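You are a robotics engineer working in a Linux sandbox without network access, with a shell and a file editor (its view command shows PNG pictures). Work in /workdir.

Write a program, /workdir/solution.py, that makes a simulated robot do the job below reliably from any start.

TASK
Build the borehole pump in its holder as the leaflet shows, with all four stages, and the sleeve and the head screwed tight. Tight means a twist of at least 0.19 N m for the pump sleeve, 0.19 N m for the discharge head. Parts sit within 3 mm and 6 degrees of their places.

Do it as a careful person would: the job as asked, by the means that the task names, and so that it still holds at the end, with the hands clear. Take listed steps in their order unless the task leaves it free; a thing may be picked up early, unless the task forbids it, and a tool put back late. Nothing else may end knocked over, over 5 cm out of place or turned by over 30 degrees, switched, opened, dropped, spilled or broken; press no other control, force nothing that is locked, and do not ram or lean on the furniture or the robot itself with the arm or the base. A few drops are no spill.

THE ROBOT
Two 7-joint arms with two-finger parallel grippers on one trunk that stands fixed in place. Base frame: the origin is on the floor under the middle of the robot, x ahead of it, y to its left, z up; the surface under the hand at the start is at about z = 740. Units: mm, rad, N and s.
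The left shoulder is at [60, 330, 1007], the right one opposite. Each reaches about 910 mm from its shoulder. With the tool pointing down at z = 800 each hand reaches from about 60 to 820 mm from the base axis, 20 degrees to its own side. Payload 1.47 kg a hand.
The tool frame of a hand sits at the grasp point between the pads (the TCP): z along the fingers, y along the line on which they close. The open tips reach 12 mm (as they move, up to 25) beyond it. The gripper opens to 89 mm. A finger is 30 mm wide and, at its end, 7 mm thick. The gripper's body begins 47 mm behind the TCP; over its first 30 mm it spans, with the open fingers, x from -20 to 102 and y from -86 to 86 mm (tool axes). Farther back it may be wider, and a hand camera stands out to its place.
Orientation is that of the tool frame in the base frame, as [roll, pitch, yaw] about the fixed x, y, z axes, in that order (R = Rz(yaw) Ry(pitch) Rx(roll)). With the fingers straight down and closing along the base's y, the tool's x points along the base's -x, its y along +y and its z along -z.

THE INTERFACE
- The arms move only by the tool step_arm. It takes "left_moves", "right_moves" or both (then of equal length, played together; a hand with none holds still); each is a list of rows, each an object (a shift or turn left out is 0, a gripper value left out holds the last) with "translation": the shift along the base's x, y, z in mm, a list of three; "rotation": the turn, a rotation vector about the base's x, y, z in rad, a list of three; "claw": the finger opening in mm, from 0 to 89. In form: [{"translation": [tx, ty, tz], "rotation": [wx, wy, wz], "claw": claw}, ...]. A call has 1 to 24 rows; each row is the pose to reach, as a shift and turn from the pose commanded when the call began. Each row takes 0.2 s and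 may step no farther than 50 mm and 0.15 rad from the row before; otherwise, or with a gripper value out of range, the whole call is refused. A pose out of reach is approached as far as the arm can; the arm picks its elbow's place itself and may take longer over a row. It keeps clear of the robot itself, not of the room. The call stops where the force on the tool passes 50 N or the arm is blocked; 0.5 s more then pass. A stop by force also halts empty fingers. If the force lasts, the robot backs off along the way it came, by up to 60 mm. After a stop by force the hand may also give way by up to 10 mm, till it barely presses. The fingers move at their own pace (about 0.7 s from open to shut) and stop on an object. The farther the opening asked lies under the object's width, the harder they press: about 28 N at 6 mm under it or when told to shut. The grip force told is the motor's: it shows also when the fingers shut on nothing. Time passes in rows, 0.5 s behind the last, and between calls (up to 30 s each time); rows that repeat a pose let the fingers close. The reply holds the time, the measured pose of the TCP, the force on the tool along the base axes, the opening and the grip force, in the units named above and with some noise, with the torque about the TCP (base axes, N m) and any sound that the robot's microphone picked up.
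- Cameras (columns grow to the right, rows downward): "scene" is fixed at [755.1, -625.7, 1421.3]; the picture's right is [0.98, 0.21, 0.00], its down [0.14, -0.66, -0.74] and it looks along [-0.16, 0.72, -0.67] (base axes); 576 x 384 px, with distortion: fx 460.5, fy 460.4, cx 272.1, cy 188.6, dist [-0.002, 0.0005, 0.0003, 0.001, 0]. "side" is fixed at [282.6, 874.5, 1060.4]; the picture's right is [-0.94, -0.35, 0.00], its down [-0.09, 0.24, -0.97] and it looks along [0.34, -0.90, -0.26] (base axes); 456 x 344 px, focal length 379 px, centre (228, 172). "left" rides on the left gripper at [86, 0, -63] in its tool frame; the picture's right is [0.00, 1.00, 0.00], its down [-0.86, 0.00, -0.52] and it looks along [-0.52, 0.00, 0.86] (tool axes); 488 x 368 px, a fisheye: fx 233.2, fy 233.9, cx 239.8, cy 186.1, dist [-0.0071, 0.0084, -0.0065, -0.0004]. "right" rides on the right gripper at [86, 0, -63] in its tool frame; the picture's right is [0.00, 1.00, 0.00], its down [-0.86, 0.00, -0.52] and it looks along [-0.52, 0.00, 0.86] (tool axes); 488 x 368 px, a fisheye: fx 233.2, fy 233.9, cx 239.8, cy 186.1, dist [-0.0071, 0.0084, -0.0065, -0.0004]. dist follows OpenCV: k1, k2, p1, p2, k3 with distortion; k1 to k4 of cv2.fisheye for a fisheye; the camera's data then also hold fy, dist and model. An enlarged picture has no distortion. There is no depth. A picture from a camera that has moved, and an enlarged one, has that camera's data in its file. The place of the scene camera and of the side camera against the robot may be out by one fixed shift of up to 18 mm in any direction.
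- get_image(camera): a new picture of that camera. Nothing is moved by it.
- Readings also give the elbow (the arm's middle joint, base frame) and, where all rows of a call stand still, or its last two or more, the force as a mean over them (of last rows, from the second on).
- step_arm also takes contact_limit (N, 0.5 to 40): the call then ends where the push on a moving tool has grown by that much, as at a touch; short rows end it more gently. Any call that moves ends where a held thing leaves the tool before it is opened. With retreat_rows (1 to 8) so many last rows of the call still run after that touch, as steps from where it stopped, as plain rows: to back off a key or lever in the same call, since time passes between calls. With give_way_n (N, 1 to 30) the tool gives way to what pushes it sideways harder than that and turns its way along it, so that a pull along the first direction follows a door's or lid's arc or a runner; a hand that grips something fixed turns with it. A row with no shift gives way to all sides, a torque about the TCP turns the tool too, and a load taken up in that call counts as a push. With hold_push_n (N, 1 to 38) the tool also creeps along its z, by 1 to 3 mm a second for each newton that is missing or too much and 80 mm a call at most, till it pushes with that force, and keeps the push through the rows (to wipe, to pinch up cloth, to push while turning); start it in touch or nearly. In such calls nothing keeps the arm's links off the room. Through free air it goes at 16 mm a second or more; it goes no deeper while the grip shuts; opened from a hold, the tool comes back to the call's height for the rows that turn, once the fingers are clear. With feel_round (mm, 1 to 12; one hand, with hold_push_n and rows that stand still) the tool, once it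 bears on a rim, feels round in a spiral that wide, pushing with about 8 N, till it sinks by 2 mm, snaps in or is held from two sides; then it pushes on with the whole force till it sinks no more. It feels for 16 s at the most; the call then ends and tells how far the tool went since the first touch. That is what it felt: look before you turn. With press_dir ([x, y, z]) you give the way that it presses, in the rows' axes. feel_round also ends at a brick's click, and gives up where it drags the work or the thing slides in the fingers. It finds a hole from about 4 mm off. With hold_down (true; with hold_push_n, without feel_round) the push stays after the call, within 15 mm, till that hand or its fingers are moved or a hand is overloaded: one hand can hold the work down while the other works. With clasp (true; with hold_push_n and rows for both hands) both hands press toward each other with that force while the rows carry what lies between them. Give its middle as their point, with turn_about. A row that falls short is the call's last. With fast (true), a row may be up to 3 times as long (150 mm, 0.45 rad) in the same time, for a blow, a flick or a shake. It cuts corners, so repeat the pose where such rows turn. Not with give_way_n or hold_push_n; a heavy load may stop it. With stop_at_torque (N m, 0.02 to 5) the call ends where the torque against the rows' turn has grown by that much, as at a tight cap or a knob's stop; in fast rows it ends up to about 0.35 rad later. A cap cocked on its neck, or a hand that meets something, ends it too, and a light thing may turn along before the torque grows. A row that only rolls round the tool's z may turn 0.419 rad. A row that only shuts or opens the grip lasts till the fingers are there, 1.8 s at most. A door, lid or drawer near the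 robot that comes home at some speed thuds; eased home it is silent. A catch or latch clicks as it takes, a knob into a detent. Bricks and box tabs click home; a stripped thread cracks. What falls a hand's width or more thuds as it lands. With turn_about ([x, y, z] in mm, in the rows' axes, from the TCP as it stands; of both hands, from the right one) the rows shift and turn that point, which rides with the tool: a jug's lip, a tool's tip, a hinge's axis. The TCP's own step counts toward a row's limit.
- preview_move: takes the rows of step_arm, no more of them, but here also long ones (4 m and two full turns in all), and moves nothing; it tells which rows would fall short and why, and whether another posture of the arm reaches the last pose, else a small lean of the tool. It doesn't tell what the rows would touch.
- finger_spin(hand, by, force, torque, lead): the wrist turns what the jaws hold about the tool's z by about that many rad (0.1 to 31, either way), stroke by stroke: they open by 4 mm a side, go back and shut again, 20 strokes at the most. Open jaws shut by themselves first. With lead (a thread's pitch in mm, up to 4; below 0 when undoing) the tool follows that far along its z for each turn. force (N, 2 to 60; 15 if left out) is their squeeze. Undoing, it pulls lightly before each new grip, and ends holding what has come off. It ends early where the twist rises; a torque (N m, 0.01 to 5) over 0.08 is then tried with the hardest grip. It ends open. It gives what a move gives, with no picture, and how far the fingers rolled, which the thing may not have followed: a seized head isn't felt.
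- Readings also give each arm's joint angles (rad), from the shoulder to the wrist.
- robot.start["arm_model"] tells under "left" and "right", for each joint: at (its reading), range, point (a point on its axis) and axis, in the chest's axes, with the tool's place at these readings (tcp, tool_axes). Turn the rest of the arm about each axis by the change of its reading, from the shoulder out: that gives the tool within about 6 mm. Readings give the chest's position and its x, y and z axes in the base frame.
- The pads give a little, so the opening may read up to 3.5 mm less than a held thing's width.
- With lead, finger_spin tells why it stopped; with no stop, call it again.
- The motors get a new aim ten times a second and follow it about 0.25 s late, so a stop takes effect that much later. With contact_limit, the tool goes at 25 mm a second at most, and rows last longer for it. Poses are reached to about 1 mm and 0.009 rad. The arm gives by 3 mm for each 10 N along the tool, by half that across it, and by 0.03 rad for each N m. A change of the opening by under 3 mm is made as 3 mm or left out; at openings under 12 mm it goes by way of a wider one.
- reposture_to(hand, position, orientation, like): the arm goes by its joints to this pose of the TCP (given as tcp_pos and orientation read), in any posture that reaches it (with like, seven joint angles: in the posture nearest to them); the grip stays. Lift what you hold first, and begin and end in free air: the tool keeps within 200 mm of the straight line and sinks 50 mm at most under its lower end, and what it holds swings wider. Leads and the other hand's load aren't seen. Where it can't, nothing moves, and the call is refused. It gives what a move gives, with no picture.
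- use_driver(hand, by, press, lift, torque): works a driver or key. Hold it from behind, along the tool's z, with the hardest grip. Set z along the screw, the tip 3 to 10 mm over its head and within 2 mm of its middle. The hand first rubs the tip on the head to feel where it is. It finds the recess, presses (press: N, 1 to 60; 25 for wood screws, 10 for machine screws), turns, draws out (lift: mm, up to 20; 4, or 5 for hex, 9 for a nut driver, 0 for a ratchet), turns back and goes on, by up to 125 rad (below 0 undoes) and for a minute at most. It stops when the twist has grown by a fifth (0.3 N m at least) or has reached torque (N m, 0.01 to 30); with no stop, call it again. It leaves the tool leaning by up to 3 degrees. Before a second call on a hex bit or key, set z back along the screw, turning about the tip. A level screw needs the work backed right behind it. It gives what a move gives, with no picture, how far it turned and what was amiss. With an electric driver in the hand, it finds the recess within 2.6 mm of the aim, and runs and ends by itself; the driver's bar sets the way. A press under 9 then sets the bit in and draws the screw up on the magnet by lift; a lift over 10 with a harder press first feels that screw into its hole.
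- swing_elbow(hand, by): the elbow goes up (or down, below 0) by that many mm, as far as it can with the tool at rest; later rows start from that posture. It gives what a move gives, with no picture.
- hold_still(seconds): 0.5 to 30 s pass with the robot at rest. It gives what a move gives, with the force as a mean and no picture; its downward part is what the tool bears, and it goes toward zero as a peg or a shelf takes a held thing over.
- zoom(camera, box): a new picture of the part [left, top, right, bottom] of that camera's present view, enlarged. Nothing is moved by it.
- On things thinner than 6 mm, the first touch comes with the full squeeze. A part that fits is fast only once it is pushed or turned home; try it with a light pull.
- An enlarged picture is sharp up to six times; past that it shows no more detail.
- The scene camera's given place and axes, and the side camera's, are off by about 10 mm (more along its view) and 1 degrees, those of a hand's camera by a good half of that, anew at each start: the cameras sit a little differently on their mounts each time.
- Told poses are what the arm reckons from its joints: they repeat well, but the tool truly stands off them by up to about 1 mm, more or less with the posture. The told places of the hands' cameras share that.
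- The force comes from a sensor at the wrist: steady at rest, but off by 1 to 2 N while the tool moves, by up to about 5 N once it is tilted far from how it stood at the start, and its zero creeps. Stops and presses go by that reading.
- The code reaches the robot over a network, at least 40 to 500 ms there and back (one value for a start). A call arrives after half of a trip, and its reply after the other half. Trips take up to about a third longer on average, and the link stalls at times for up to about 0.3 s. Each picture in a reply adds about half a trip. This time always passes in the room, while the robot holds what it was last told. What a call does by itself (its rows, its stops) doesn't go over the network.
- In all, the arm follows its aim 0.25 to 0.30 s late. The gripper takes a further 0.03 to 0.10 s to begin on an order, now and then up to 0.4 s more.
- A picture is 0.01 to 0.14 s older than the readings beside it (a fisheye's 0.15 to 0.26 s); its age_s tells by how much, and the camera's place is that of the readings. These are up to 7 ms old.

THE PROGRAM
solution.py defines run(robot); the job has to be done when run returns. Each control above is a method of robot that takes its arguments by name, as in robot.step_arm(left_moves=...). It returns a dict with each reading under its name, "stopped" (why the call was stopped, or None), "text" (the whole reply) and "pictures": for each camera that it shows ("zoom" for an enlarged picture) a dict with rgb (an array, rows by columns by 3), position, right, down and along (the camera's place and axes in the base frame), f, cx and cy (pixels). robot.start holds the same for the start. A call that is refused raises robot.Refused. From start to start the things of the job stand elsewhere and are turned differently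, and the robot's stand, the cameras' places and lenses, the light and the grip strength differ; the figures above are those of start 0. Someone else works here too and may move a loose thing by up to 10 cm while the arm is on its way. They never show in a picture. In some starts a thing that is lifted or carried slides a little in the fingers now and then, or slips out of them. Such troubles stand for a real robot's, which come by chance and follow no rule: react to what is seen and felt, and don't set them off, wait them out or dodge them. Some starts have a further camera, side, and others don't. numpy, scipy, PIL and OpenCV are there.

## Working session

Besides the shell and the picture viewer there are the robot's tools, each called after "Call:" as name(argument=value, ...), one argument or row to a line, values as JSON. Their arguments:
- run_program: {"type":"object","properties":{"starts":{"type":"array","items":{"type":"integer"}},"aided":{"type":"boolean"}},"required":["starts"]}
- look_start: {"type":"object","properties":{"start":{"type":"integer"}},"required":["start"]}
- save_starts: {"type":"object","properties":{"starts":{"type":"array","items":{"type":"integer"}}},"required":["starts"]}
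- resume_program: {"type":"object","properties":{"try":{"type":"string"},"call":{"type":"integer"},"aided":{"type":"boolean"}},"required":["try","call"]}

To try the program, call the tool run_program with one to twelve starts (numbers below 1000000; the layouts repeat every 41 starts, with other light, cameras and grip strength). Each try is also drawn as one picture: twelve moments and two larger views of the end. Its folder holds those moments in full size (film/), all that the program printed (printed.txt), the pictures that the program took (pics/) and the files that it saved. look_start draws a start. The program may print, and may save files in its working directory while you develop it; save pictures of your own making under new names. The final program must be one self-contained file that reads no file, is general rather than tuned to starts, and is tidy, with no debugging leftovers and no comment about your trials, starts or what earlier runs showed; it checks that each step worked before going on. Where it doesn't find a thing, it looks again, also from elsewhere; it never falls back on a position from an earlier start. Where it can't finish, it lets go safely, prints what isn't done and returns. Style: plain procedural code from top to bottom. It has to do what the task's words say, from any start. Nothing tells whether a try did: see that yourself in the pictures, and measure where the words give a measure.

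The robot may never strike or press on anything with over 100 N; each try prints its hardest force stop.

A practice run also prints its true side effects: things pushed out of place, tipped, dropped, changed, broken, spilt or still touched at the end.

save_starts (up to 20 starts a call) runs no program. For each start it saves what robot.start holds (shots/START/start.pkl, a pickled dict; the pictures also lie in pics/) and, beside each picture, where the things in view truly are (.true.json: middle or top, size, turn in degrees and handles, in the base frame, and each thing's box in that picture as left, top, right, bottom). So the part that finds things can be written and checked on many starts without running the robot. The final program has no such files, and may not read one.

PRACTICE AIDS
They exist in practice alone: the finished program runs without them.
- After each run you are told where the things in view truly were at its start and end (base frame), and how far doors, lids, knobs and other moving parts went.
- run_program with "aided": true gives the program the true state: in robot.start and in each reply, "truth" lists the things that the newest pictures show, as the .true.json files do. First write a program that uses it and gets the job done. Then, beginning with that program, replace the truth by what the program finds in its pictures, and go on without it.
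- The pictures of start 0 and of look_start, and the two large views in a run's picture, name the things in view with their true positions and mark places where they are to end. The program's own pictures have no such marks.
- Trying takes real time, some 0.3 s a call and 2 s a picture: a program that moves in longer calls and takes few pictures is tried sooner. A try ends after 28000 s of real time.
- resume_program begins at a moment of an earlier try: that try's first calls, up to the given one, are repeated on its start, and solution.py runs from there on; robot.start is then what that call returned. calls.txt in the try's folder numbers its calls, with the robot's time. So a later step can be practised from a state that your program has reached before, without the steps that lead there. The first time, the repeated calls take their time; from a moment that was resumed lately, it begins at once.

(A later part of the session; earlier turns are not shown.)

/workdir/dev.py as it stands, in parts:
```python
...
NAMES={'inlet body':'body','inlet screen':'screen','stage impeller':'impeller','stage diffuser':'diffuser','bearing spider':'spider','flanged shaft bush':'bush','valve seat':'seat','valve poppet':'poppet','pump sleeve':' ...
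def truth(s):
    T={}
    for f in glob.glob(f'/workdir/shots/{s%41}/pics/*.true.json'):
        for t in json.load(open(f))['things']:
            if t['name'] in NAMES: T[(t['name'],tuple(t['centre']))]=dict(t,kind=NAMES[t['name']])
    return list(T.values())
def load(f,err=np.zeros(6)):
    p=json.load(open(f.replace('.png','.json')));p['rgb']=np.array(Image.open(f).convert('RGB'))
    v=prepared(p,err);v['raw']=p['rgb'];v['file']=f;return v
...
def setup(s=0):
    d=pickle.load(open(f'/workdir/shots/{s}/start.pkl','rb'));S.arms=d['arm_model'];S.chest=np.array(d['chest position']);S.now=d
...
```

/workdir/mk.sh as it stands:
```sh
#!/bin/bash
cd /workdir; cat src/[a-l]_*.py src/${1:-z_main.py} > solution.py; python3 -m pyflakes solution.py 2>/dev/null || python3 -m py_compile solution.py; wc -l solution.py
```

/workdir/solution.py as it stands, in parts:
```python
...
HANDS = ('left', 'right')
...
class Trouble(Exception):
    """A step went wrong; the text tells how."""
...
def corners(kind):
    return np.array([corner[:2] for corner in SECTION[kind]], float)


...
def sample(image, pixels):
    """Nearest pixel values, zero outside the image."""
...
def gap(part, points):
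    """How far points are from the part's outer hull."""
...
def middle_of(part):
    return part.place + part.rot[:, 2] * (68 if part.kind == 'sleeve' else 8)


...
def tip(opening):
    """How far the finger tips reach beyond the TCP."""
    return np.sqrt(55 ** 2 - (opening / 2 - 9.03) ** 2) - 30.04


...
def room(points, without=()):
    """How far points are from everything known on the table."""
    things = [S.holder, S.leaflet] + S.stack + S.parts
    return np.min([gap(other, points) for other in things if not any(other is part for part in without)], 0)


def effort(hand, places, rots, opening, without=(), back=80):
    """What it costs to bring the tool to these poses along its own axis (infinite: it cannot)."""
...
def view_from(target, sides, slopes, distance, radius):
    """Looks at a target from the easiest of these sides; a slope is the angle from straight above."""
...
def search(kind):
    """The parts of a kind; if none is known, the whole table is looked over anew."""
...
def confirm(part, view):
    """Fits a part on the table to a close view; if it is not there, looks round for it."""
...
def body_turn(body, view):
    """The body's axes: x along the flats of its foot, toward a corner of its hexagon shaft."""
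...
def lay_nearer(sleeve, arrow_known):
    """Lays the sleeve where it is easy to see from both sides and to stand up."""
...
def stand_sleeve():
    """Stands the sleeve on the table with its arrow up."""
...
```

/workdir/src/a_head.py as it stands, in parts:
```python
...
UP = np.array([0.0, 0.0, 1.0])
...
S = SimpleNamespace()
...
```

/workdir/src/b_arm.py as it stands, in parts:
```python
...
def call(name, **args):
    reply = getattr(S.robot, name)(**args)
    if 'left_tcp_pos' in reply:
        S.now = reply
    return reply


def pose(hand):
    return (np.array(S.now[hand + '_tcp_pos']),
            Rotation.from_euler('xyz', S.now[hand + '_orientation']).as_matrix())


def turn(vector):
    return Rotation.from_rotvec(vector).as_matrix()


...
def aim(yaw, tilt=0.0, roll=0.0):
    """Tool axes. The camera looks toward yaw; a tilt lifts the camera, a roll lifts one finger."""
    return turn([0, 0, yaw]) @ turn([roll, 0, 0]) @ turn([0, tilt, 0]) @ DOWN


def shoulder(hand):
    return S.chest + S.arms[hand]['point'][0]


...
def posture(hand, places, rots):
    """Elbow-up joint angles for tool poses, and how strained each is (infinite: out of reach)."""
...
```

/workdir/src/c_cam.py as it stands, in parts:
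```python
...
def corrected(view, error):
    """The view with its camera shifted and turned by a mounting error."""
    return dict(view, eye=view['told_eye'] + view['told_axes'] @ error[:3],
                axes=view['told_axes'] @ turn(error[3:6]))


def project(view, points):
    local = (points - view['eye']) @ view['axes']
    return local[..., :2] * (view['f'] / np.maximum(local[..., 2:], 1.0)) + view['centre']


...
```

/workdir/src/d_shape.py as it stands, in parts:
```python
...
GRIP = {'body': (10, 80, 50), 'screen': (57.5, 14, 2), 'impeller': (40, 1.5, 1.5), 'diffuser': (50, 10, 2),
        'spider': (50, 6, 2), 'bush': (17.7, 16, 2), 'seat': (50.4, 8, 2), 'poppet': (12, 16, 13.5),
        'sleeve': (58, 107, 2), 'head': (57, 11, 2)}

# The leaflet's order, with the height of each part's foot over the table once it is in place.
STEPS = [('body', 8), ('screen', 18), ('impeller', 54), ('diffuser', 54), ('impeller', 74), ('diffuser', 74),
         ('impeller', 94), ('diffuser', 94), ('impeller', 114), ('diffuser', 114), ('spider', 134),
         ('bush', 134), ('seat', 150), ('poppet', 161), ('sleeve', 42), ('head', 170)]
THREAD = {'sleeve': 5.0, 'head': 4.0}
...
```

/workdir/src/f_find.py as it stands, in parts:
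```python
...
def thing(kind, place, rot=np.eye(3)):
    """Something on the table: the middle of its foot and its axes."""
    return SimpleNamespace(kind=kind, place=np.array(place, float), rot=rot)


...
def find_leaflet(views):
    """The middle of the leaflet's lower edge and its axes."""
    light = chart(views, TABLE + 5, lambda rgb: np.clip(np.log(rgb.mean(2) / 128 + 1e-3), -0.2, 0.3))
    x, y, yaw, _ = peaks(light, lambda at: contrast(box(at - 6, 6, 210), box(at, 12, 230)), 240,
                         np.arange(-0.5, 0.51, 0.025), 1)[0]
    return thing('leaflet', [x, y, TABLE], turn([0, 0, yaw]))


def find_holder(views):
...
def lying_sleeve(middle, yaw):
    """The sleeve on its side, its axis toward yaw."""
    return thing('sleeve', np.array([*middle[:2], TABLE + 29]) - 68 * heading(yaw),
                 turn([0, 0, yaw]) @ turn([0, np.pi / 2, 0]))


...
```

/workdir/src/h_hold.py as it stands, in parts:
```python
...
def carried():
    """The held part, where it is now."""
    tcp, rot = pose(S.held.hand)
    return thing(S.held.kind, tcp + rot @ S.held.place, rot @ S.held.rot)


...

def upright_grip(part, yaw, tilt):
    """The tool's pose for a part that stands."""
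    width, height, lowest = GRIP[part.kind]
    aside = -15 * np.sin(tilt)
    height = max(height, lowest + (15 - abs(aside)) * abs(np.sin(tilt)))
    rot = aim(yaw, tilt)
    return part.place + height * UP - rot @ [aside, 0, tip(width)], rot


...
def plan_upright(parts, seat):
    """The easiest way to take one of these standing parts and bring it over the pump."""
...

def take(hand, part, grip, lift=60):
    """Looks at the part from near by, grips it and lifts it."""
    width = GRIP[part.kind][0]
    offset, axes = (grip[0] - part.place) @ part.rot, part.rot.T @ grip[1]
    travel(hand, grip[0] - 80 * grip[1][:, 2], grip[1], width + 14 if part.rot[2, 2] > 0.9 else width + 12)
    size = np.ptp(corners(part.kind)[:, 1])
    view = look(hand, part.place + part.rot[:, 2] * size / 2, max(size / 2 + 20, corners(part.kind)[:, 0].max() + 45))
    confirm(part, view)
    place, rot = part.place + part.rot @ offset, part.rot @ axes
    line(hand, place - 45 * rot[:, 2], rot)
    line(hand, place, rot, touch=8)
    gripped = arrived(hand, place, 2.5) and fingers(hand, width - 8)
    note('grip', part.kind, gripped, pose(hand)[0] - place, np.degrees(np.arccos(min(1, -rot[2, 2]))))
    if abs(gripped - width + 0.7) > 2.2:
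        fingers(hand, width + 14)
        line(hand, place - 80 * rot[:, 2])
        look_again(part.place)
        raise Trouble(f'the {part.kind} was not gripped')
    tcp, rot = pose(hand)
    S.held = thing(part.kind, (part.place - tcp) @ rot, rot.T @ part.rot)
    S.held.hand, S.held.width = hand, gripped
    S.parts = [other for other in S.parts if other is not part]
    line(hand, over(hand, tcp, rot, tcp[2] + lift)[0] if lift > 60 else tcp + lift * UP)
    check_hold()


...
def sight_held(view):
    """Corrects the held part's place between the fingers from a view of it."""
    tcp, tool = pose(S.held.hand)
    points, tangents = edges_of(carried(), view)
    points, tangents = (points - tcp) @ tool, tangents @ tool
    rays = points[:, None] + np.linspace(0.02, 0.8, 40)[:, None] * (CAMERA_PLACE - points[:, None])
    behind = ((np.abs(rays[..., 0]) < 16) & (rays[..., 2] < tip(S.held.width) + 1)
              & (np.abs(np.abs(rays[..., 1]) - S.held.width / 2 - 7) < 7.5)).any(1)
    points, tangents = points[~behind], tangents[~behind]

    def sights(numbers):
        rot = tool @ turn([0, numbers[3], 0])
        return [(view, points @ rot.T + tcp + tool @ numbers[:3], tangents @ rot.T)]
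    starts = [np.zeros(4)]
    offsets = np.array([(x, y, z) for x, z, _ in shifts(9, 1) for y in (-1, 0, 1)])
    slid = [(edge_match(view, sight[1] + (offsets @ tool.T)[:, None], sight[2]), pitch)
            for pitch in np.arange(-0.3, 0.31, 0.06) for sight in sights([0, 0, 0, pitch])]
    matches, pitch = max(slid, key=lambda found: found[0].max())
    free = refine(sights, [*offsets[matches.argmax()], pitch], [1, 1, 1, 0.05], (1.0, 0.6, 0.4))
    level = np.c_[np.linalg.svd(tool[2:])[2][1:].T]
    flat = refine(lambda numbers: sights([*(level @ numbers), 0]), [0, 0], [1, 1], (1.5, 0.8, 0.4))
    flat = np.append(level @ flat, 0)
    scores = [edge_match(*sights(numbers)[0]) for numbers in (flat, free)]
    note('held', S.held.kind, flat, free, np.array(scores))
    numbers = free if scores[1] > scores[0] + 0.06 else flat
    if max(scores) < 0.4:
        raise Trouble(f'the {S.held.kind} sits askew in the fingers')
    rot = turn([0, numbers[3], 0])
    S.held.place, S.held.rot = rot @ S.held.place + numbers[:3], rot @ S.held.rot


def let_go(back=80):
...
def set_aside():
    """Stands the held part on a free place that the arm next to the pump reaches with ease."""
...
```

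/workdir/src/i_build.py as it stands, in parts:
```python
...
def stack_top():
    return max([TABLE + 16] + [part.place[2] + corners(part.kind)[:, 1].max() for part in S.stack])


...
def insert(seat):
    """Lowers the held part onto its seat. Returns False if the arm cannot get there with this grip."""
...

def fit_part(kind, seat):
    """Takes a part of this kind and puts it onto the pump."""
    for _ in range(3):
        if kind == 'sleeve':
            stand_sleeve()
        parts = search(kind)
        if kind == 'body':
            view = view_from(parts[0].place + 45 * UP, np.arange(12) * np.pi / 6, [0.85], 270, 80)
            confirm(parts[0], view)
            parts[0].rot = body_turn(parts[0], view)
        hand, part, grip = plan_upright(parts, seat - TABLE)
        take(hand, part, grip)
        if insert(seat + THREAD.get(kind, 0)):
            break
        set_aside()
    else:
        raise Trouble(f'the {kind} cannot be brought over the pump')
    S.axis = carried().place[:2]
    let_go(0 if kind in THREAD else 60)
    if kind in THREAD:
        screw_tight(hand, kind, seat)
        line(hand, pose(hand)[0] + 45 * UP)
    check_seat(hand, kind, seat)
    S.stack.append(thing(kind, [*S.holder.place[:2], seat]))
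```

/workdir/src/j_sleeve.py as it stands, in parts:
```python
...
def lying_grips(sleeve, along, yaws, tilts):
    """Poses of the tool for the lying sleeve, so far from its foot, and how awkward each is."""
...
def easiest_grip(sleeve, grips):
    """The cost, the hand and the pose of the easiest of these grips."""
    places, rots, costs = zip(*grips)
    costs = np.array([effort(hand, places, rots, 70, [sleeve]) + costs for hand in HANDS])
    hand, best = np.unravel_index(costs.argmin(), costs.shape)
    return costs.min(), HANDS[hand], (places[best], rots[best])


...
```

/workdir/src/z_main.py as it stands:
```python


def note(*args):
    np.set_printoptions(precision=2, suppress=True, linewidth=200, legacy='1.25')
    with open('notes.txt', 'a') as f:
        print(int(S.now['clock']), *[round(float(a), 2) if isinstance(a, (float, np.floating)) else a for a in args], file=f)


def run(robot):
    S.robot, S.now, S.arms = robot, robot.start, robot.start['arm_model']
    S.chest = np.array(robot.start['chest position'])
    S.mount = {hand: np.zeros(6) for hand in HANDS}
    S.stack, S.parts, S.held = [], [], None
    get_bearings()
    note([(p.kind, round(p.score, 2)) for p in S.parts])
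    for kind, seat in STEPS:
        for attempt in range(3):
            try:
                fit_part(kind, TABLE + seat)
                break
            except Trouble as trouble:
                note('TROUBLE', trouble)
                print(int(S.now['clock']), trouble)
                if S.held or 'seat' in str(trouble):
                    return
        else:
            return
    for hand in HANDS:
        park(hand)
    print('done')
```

View /workdir/runs/030_start95/film.png

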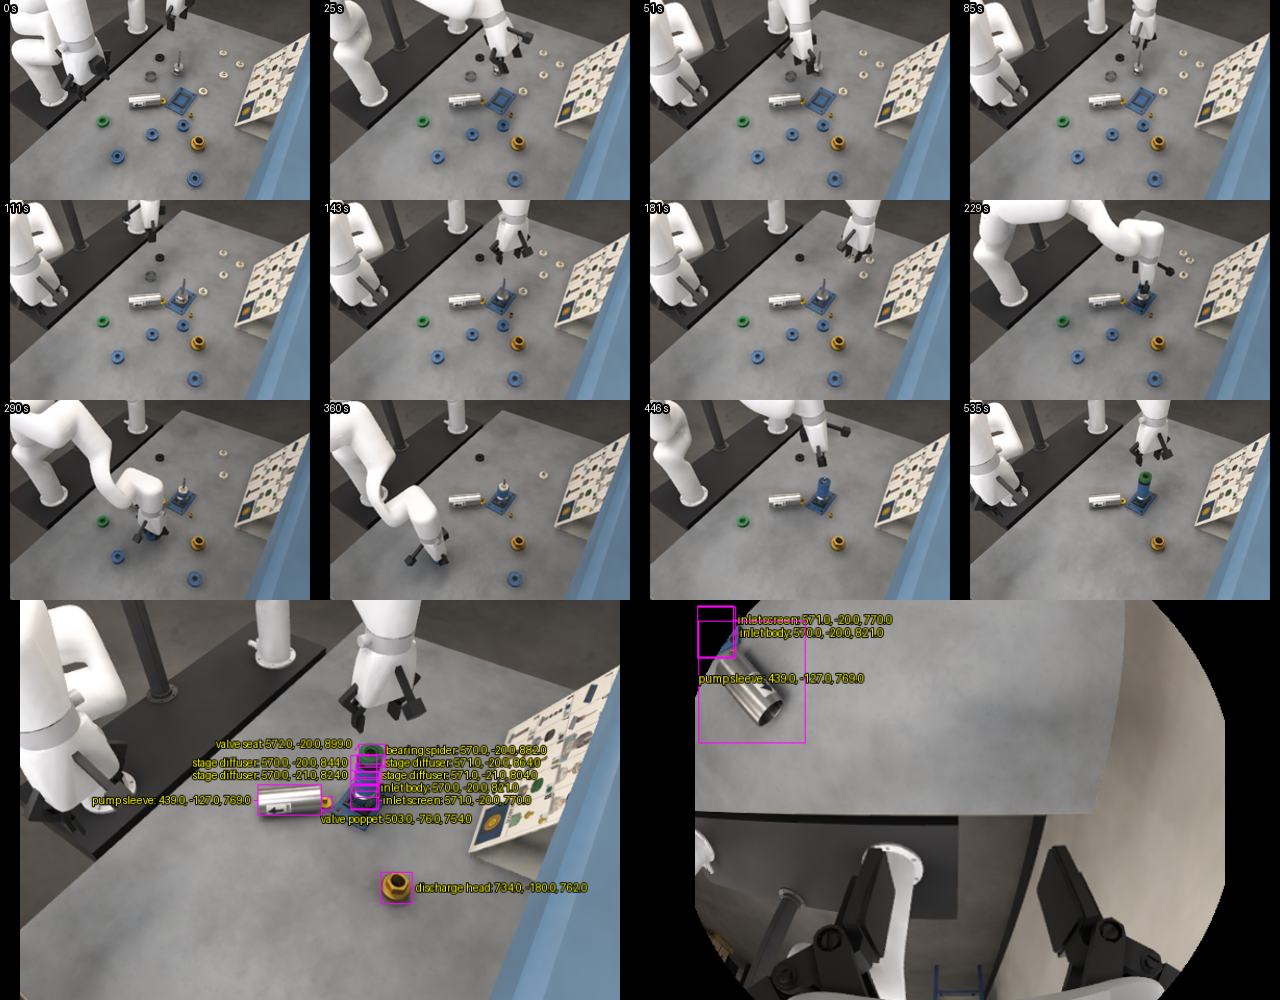

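```bash
cd /workdir && ls shots/0/pics; python3 - <<'E'
import json
d=json.load(open('/workdir/shots/0/pics/'+[f for f in __import__('os').listdir('/workdir/shots/0/pics') if 'scene' in f and 'true' in f][0]))
print({k:v for k,v in d.items() if k!='things'})
E
cat > t11.py <<'E'
from dev import *
import dev
setup()
def scene(s):
    """holder and leaflet from the scene picture of the layout"""
    f=glob.glob(f'/workdir/shots/{s}/pics/*scene.png')[0];v=load(f)
    h=find_holder([v]);p=h.place.copy()
    p[0]=min((570,670),key=lambda x:abs(x-p[0]));p[1]=min((-20,30,80,130,180),key=lambda y:abs(y-p[1]))
    S.holder=thing('holder',p);S.leaflet=find_leaflet([v]);S.stack=[]
    S.parts=[lying_sleeve(t['centre'],np.radians(t['yaw']+90)) if t['kind']=='sleeve' else thing(t['kind'],[*t['centre'][:2],740],turn([0,0,np.radians(t['yaw'])])) for t in truth(s)]
    return h.place-p
if __name__=='__main__':
  for s in range(int(sys.argv[1]),41,2):
    e=scene(s);out=[]
    def note(*a): out.append(a[1][0])
    dev.note=note
    for kind,z in STEPS:
        ps=[p for p in S.parts if p.kind==kind]
        if kind=='sleeve':
            c=easiest_grip(ps[0], lying_grips(ps[0], 68, [0, np.pi], (0, 0.3, -0.3, 0.55, 0.8)))[0];out.append(c);p=ps[0]
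        else:
            try: h,p,g=plan_upright(ps,z)
            except Trouble: out.append(99);p=ps[0]
        S.parts=[q for q in S.parts if q is not p];S.stack.append(thing(kind,S.holder.place+z*UP))
    print(s,S.holder.place[:2],e[:2].round(),' '.join('%4.1f'%c for c in out),flush=True)
E
(python3 t11.py 0 > tmp/p0.txt & python3 t11.py 1 > tmp/p1.txt; wait); cat tmp/p0.txt tmp/p1.txt | sort -n
```

```text
000_left.json
000_left.png
000_left.true.json
000_right.json
000_right.png
000_right.true.json
000_scene.json
000_scene.png
000_scene.true.json
000_side.json
000_side.png
000_side.true.json
{'time_s': 0.0}
Still running in the background as job /tmp/bash_jobs.1000/57a8dd27d666 (pid 4726).
```

```bash
cd /workdir; cat tmp/p0.txt tmp/p1.txt | sort -n; top -bn1 | head -12
```

```text
0 [570.  80.] [ -6. -24.]  0.0  0.0  0.0  0.0  0.0  0.0  0.0  0.0  0.0  0.7  0.0  0.0  0.0  0.0  2.4  0.0
1 [570.  80.] [ 2. 12.]  0.0  0.0  0.0  0.0  0.0  0.0  0.0  0.0  0.1  0.0  0.0  0.0  0.1  0.7  0.0  0.7
2 [570.  30.] [ 12. -16.]  0.0  0.0  0.0  0.0  0.0  0.0  0.0  0.0  0.0  0.1  0.1  0.0  0.0  0.0  0.0  0.0
3 [570. 130.] [20. -4.]  0.0  0.0  0.0  0.0  0.0  0.0  0.0  0.7  0.7  1.3  0.0  0.0  0.7  0.0  0.1  1.1
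4 [670.  30.] [ 2. 12.]  0.0  0.7  0.2  0.4  0.2  0.7  0.2  0.7  0.7  0.7  0.3  0.7  0.7  0.7  2.6  0.8
5 [570. 130.] [-30.   2.]  0.0  0.0  0.0  0.0  0.0  0.0  0.0  1.3  0.9  1.9  0.0  0.0  0.0  0.0  0.0  0.7
6 [570.  30.] [ 16. -24.]  0.0  0.0  0.0  0.0  0.0  0.0  0.0  0.0  0.0  0.1  0.0  0.0  0.0  0.0  0.3  1.4
7 [570. -20.] [  0. -26.]  0.0  0.0  0.0  0.0  0.0  0.0  0.0  0.7  0.9  0.7  0.1  0.0  0.0  0.0  0.0  0.0
8 [570.  30.] [16.  0.]  0.0  0.0  0.0  0.0  0.0  0.2  0.0  0.7  1.4  1.3  0.0  0.0  0.0  0.0  0.0  0.0
9 [570.  80.] [ 22. -22.]  0.0  0.0  0.0  0.0  0.0  0.0  0.0  0.0  0.1  0.7  0.0  0.0  0.0  0.0  0.8  0.0
10 [570.  80.] [-28. -24.]  0.0  0.1  0.0  0.0  0.0  0.0  0.5  0.0 99.0  1.1  0.0  0.0  0.0  0.0  0.0  0.7
11 [570. 180.] [14. 12.]  0.0  0.0  0.0  0.0  0.0  0.0  0.1  0.0  0.3  0.7  0.0  0.0  0.7  0.0  0.0  1.3
12 [570. 130.] [42.  2.]  0.0  0.7  0.0  0.0  0.0  0.0  0.1  0.6  1.2  0.7  0.3  0.0  0.7  0.0  0.0  0.7
13 [570. -20.] [-18.  -4.]  0.0  0.0  0.0  0.0  0.0  0.0  0.0  0.0  1.0  0.7  0.0  0.0  0.4 99.0  0.0  0.0
14 [670. 130.] [ -8. -16.]  0.0  0.0  0.0  0.0  0.0  0.0  0.0  1.1  0.7  1.1  0.0  0.0  0.0  0.2  0.0  2.6
15 [570. 130.] [-2. 14.]  0.0  0.0  0.0  0.0  0.2  0.7  0.2  0.7  1.5  1.0  0.0  1.4  0.0  0.7  0.0  0.7
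16 [570.  30.] [-10.  14.]  1.1  0.0  0.0  0.0  0.0  0.0  0.0  0.0  0.0  1.1  0.0  4.8  0.1  0.0  0.3  0.0
17 [670.  80.] [-42. -20.]  2.7  0.0  0.0  0.0  0.0  0.0  0.0  0.0  3.4  0.7  0.0  0.0  0.0  0.0  inf  1.1
18 [670.  80.] [-18.  -4.]  0.7  0.0  0.0  0.0  0.0  0.7  0.0  0.7  0.0  4.6  0.0  0.7  0.0  0.9  0.3  1.1
19 [570. 130.] [ -2. -18.]  0.0  0.0  0.0  0.0  0.1  0.4  0.7  0.7  4.6  1.1  0.0 99.0  0.7  0.7  0.0  0.0
20 [570. 180.] [-16.   8.]  0.0  0.0  0.0  0.0  0.0  0.0  0.1  1.6  0.1  2.2  0.1  0.2  0.0  0.7  0.3  0.0
21 [570.  80.] [-6.  8.]  0.0  0.0  0.0  0.0  0.0  0.0  0.0  0.0  0.0  0.0  0.0  0.0  0.0  1.8  0.3  1.0
22 [570. -20.] [ -6. -28.]  0.0  0.0  0.0  0.0  0.0  0.0  0.0  0.0  2.7  0.0  0.0  0.0  0.0  0.0  0.0  0.0
23 [570. -20.] [44.  4.]  0.0  0.0  0.0  0.0  0.0  0.5  0.0  0.7  2.8  0.7  0.0  0.0  0.0  1.9  0.0  3.5
24 [570. -20.] [2. 0.]  0.0  0.0  0.0  0.0  0.0  0.0  0.0  0.0  0.0  0.0  0.0  0.0  0.0  1.5  0.0  0.0
25 [570. -20.] [48. 16.]  0.0  0.0  0.0  0.0  0.0  0.0  0.0  0.0  1.6  0.0  0.2  0.0  0.0  1.4  1.4  0.0
26 [570. 180.] [-14.  24.]  0.0  0.0  0.0  0.0  0.0  0.2  0.1  0.7  0.7  0.7  0.3  0.0  0.7  0.0  0.3  0.0
27 [570.  80.] [ 22. -20.]  1.8  0.0  0.0  0.0  0.0  0.0  0.0  0.0  0.0  0.7  0.0  0.0  0.0  0.0  0.0  0.0
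28 [570.  80.] [-22.  10.]  0.7  0.0  0.0  0.0  0.0  0.0  0.0  0.0  0.1  0.9  0.0  0.0  0.0  3.3  0.3  0.0
29 [570. -20.] [ 8. 10.]  0.0  0.0  0.0  0.0  0.0  0.0  0.0  0.0  0.0  0.0  0.0  0.0  0.0  0.0  0.0  0.0
30 [570.  80.] [ 10. -18.]  0.6  0.7  0.0  0.0  0.0  0.0  0.0  0.0  0.0  3.5  0.0  1.2  0.0  0.0  0.3  0.0
31 [570.  80.] [-26. -18.]  0.0  0.0  0.0  0.0  0.0  0.0  0.0  0.0  0.5  0.4  0.0  0.0  0.0  0.0  0.0  0.0
32 [570.  80.] [ 10. -14.]  0.0  0.0  0.0  0.0  0.0  0.0  0.0  0.0  0.0  0.0  0.1  0.0  0.0  3.4  0.2  0.7
33 [570.  80.] [ -2. -18.]  0.0  0.0  0.0  0.0  0.0  0.0  0.1  0.0  0.7  0.0  0.0  0.0  0.0  0.7  0.4  0.0
34 [570. -20.] [-22. -26.]  0.2  0.0  0.0  0.0  0.0  0.0  0.5  0.0  0.7  2.4  0.0  0.0  0.0  0.0  0.3  0.0
top - 01:36:57 up  2:31,  0 users,  load average: 2.03, 1.83, 1.19
Tasks: 85 total, 3 running, 82 sleep, 0 d-sleep, 0 stopped, 0 zombie
%Cpu(s):100.0 us,  0.0 sy,  0.0 ni,  0.0 id,  0.0 wa,  0.0 hi,  0.0 si,  0.0 st 
MiB Mem :   3984.7 total,   3396.2 free,    452.3 used,    361.2 buff/cache     
MiB Swap:      0.0 total,      0.0 free,      0.0 used.   3532.4 avail Mem 

  PID USER      PR  NI    VIRT    RES    SHR S  %CPU  %MEM     TIME+ COMMAND
 4733 agent     20   0  584320 111724  58560 R 101.5   2.7   9:37.82 python3.13
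 4732 agent     20   0  584320 111608  58448 R  96.6   2.7   9:38.13 python3.13
    1 root      10 -10   65752  13428  10072 S   0.0   0.3   0:37.73 process_a+
    2 root      20   0       0      0      0 S   0.0   0.0   0:00.00 kthreadd
    3 root      20   0       0      0      0 S   0.0   0.0   0:00.00 pool_work+
```

```bash
cd /workdir; pkill -f t11.py; cat > t12.py <<'E'
from dev import *
setup()
out={}
for s in range(41):
    f=glob.glob(f'/workdir/shots/{s}/pics/*scene.png')[0];v=load(f)
    T=[t for t in json.load(open(f.replace('.png','.true.json')))['things'] if t['name'] in NAMES and NAMES[t['name']]!='body']
    P=np.array([t['centre'] for t in T]);B=np.array([t['box'] for t in T]);U=(B[:,:2]+B[:,2:])/2
    e=least_squares(lambda e:np.r_[(project(corrected(v,e),P)-U).ravel(),e[:3]/20,e[3:]/0.03],np.zeros(6)).x
    v=corrected(v,e);h=find_holder([v]);l=find_leaflet([v]);p=h.place.copy()
    p[0]=min((570,670),key=lambda x:abs(x-p[0]));p[1]=min((-20,30,80,130,180),key=lambda y:abs(y-p[1]))
    near=sorted((round(np.linalg.norm(np.array(t['centre'][:2])-p[:2])),t['kind'],(np.array(t['centre'][:2])-p[:2]).astype(int).tolist()) for t in truth(s))
    print(s,p[:2],(h.place-p)[:2].round(),[n for n in near if n[0]<100])
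    out[s]=(p,l.place,l.rot)
pickle.dump(out,open('tmp/layouts.pkl','wb'))
E
python3 t12.py
```

```text
0 [570.  80.] [-2.  8.] []
1 [570.  80.] [  0. -10.] []
2 [570.  30.] [2. 2.] []
3 [570. 130.] [ 4. -6.] [(81, 'diffuser', [-72, -38])]
4 [670.  80.] [ 2. -8.] [(83, 'bush', [11, 82]), (84, 'diffuser', [-83, -15])]
5 [570. 130.] [ 2. -8.] []
6 [570.  80.] [2. 4.] [(94, 'impeller', [82, 46])]
7 [570. -20.] [ 2. -6.] [(82, 'impeller', [-81, 14])]Traceback (most recent call last):
  File "/workdir/t12.py", line 7, in <module>
    P=np.array([t['centre'] for t in T]);B=np.array([t['box'] for t in T]);U=(B[:,:2]+B[:,2:])/2
                                                     ~^^^^^^^
KeyError: 'box'
```

```bash
cd /workdir; sed -i "s/if t\['name'\] in NAMES and/if 'box' in t and t['name'] in NAMES and/" t12.py; python3 t12.py | tail -33
```

```text
8 [570. -20.] [ 0. 10.] []
9 [570.  80.] [0. 6.] []
10 [570.  30.] [ 2. -2.] [(96, 'impeller', [94, 21]), (98, 'impeller', [-17, 97])]
11 [570. 180.] [ 2. -2.] []
12 [670.  80.] [-26.  24.] [(45, 'diffuser', [39, 23])]
13 [570. -20.] [ 6. -6.] [(87, 'poppet', [-67, -56]), (95, 'bush', [78, -55])]
14 [670. 130.] [-48.  -8.] [(99, 'head', [52, -84])]
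15 [570. 130.] [0. 4.] [(79, 'impeller', [-78, -9]), (85, 'diffuser', [71, -47]), (89, 'bush', [-61, 65])]
16 [570.  30.] [ 4. -2.] [(53, 'bush', [-53, -6])]
17 [570.  80.] [50.  2.] [(75, 'diffuser', [-44, -61])]
18 [570. -20.] [-330.    8.] [(45, 'impeller', [30, -33]), (82, 'seat', [-68, -46]), (91, 'impeller', [-24, 88])]
19 [570.  80.] [2. 4.] [(86, 'bush', [52, 68])]
20 [570. 180.] [2. 4.] [(73, 'diffuser', [-72, 14])]
21 [570.  80.] [2. 2.] [(67, 'poppet', [-61, -28])]
22 [570. -20.] [  2. -10.] [(75, 'impeller', [-71, -24])]
23 [670.  30.] [-48.  -8.] [(57, 'diffuser', [54, 17])]
24 [570. -20.] [ 2. -6.] [(96, 'poppet', [-32, -90]), (98, 'impeller', [-98, 5])]
25 [570.  30.] [2. 6.] [(68, 'bush', [-56, 39]), (75, 'poppet', [73, -19]), (89, 'diffuser', [76, 47]), (89, 'impeller', [-75, -47])]
26 [570. 180.] [0. 2.] []
27 [570.  80.] [ 2. -6.] [(91, 'diffuser', [86, -30])]
28 [570.  80.] [ 4. -6.] [(58, 'poppet', [58, 5]), (76, 'diffuser', [-76, -5])]
29 [570. -20.] [  6. -10.] [(93, 'body', [-85, -37])]
30 [570.  80.] [ 22. -22.] [(75, 'bush', [-71, 23]), (76, 'diffuser', [74, -18])]
31 [570.  80.] [ 0. -4.] [(91, 'impeller', [-81, -42])]
32 [570.  80.] [0. 6.] [(84, 'screen', [78, 31])]
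33 [570.  80.] [-2.  6.] [(84, 'poppet', [84, 5]), (85, 'impeller', [-84, 14])]
34 [570. -20.] [  2. -10.] [(74, 'impeller', [73, -12])]
35 [570.  30.] [48.  4.] [(66, 'seat', [-24, -61]), (79, 'bush', [-61, 50])]
36 [570.  80.] [-2.  2.] []
37 [570.  30.] [0. 2.] [(88, 'diffuser', [-76, -44]), (96, 'body', [69, 67])]
38 [570. -20.] [0. 4.] [(75, 'diffuser', [75, -6]), (98, 'diffuser', [-16, -97])]
39 [570. 130.] [ 2. -8.] [(96, 'diffuser', [-93, -24])]
40 [570. 180.] [2. 2.] [(92, 'body', [89, -22])]
```

```bash
cd /workdir; sed -i "s/min((570,670)/min((570,620,670)/" t12.py; python3 t12.py > tmp/lay.txt; awk '{print $1,$2,$3,$4,$5,$6,$7}' tmp/lay.txt | tr '\n' ';' | cut -c1-1800
python3 - <<'E'
s=open('/workdir/src/h_hold.py').read()
a=s.index('def upright_grip');b=s.index('def take(')
s=s[:a]+'''def upright_grip(part, yaw, tilt, aside=0):
    """The tool's pose for a part that stands; aside moves the part across the pads."""
    width, height, lowest = GRIP[part.kind]
    aside = aside - 15 * np.sin(tilt)
    height = max(height, lowest + 15 * abs(np.sin(tilt)) + aside * np.sin(tilt))
    rot = aim(yaw, tilt)
    return part.place + height * UP - rot @ [aside, 0, tip(width)], rot


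def yaw_of(rot):
    return np.arctan2(-rot[0, 1], rot[1, 1])


def plan_upright(parts, seat=None):
    """The cost, hand, part and pose of the easiest grip on one of these standing parts.

    With a seat, the way over the pump counts too. Parts near the pump go first."""
    options = [(np.inf, None, parts[0], None)]
    for (tilt, aside), part, hand in product(UPRIGHT_GRIPS, parts, HANDS):
        cost = 2.5 * abs(tilt) + abs(aside) / 4 + min(np.linalg.norm(part.place - S.holder.place) - 130, 0) / 30
        if cost > min(option[0] for option in options) or np.linalg.norm(part.place - shoulder(hand)) > 950:
            continue
        yaws = yaw_of(part.rot) + np.arange(0, 6.28, np.pi / 3 if part.kind == 'body' else np.pi / 12)
        poses = [upright_grip(part, yaw, tilt, aside) for yaw in yaws]
        costs = effort(hand, *zip(*poses), GRIP[part.kind][0] + 14, [part])
        if seat is not None and np.isfinite(costs.min()):
            above = thing(part.kind, [*S.holder.place[:2], max(seat, stack_top() + 10)])
            there = posture(hand, *zip(*[upright_grip(above, yaw, tilt) for yaw in np.arange(12) * np.pi / 6]))[1]
            cost += min(2 * np.maximum(there, np.roll(there, 1)).min(), 4)
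        options.append((cost + costs.min(), hand, part, poses[costs.argmin()]))
    note('plan', min(options, key=lambda option: option[0])[:2])
    return min(options, key=lambda option: option[0])


'''+s[b:]
s=s.replace("""    points, tangents = points[~behind], tangents[~behind]
""","""    shown = ~behind & (sample(view['free'], project(view, tcp + points @ tool.T)) > 0)
    points, tangents = points[shown], tangents[shown]
""")
s=s.replace("    starts = [np.zeros(4)]\n","")
s=s.replace("""    S.held.place, S.held.rot = rot @ S.held.place + numbers[:3], rot @ S.held.rot
""","""    S.held.place, S.held.rot = rot @ S.held.place + numbers[:3], rot @ S.held.rot
    note_truth(carried())
""")
open('/workdir/src/h_hold.py','w').write(s)
s=open('/workdir/src/d_shape.py').read()
s=s.replace("""
# The leaflet's order""","""UPRIGHT_GRIPS = [(0, 0), (0.26, 0), (-0.26, 0), (0.44, 0), (-0.44, 0), (0.62, 0), (0, 9), (0, -9), (0.8, 0)]

# The leaflet's order""")
open('/workdir/src/d_shape.py','w').write(s)

s=open('/workdir/src/i_build.py').read()
a=s.index('def fit_part');b=s.index("    S.axis = carried()")
s=s[:a]+'''def move_away(part):
    """Moves a loose part to where it has room."""
    if part.rot[2, 2] < 0.9:
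        lay_nearer(part, False)
        return
    cost, hand, _, grip = plan_upright([part])
    if not np.isfinite(cost):
        raise Trouble(f'there is no way to grip the {part.kind}')
    take(hand, part, grip)
    set_aside()


def clear_holder():
    """Moves late parts away from the holder, where the growing pump would bar the way to them."""
    column = S.holder.place + 29 * UP
    for part in list(S.parts):
        near = gap(part, column) < 65 if part.kind == 'sleeve' else np.linalg.norm(part.place - S.holder.place) < 78
        if near and part.kind in dict(STEPS[10:]):
            move_away(part)


def fit_part(kind, seat):
    """Takes a part of this kind and puts it onto the pump."""
    for _ in range(4):
        if kind == 'sleeve':
            stand_sleeve()
        parts = search(kind)
        if kind == 'body':
            view = view_from(parts[0].place + 45 * UP, np.arange(12) * np.pi / 6, [0.85], 270, 80)
            confirm(parts[0], view)
            parts[0].rot = body_turn(parts[0], view)
        cost, hand, part, grip = plan_upright(parts, seat)
        others = [other for other in S.parts if other is not part and gap(other, middle_of(part)) < 70]
        if others and not np.isfinite(cost):
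            move_away(min(others, key=lambda other: gap(other, middle_of(part))))
            continue
        if not np.isfinite(cost):
            raise Trouble(f'there is no way to grip the {kind}')
        take(hand, part, grip)
        if insert(seat + THREAD.get(kind, 0)):
            break
        set_aside()
    else:
        raise Trouble(f'the {kind} cannot be brought over the pump')
'''+s[b:]
open('/workdir/src/i_build.py','w').write(s)

s=open('/workdir/src/z_main.py').read()
s=s.replace('''def run(robot):''','''def note_truth(part):
    names = {'body': 'inlet body', 'bush': 'shaft bush', 'seat': 'valve seat'}
    things = [t for t in S.seen.get('truth') or [] if names.get(part.kind, part.kind) in t['name']]
    if things:
        middle = part.place + part.rot[:, 2] * corners(part.kind)[:, 1].max() / 2
        t = min(things, key=lambda t: np.linalg.norm(t['centre'] - middle))
        tool = pose(S.held.hand)[1]
        error = (middle - t['centre']) @ turn([0, 0, yaw_of(tool)])
        note('TRUTH', part.kind, error, 'tilt', t.get('tilt'), np.degrees(np.arccos(min(1, part.rot[2, 2]))),
             'yaw', (np.degrees(np.arctan2(part.rot[1, 0], part.rot[0, 0])) - t['yaw'] + 30) % 60 - 30)


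def run(robot):''')
s=s.replace("""    for kind, seat in STEPS:
        for attempt in range(3):
            try:
""","""    for kind, seat in STEPS:
        for attempt in range(3):
            try:
                if not S.stack:
                    clear_holder()
""")
open('/workdir/src/z_main.py','w').write(s)
s=open('/workdir/src/b_arm.py').read()
s=s.replace("""    if 'left_tcp_pos' in reply:
""","""    S.seen = reply  # note
    if 'left_tcp_pos' in reply:
""")
open('/workdir/src/b_arm.py','w').write(s)
E
./mk.sh; grep -n "truth" runs/021_start0/solution.py | head -5
```

```text
0 [570. 80.] [-2. 8.] [] ;1 [570. 80.] [ 0. -10.] [];2 [570. 30.] [2. 2.] [] ;3 [570. 130.] [ 4. -6.] [(81,;4 [670. 80.] [ 2. -8.] [(83,;5 [570. 130.] [ 2. -8.] [];6 [570. 80.] [2. 4.] [(94, 'impeller',;7 [570. -20.] [ 2. -6.] [(82,;8 [570. -20.] [ 0. 10.] [];9 [570. 80.] [0. 6.] [] ;10 [570. 30.] [ 2. -2.] [(96,;11 [570. 180.] [ 2. -2.] [];12 [620. 80.] [24. 24.] [(92, 'diffuser',;13 [570. -20.] [ 6. -6.] [(87,;14 [620. 130.] [ 2. -8.] [(72,;15 [570. 130.] [0. 4.] [(79, 'impeller',;16 [570. 30.] [ 4. -2.] [(53,;17 [620. 80.] [0. 2.] [] ;18 [570. -20.] [-330. 8.] [(45, 'impeller',;19 [570. 80.] [2. 4.] [(86, 'bush',;20 [570. 180.] [2. 4.] [(73, 'diffuser',;21 [570. 80.] [2. 2.] [(67, 'poppet',;22 [570. -20.] [ 2. -10.] [(75,;23 [620. 30.] [ 2. -8.] [(94,;24 [570. -20.] [ 2. -6.] [(96,;25 [570. 30.] [2. 6.] [(68, 'bush',;26 [570. 180.] [0. 2.] [] ;27 [570. 80.] [ 2. -6.] [(91,;28 [570. 80.] [ 4. -6.] [(58,;29 [570. -20.] [ 6. -10.] [(93,;30 [570. 80.] [ 22. -22.] [(75,;31 [570. 80.] [ 0. -4.] [(91,;32 [570. 80.] [0. 6.] [(84, 'screen',;33 [570. 80.] [-2. 6.] [(84, 'poppet',;34 [570. -20.] [ 2. -10.] [(74,;35 [620. 30.] [-2. 4.] [(96, 'seat',;36 [570. 80.] [-2. 2.] [] ;37 [570. 30.] [0. 2.]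 [(88, 'diffuser',;38 [570. -20.] [0. 4.] [(75, 'diffuser',;39 [570. 130.] [ 2. -8.] [(96,;40 [570. 180.] [2. 2.] [(92, 'body',;
1250 solution.py
93:def truth(name,near=None):
94:    T=[t for t in S.r['truth'] if name in t['name']]
98:    t=truth(name,near); print('   T',name,t and (t['centre'],t['yaw'],t['tilt'],t['foot_top_z']))
183:    print(q['text']);print({k:v for k,v in q.items() if k not in('text','truth')})
```

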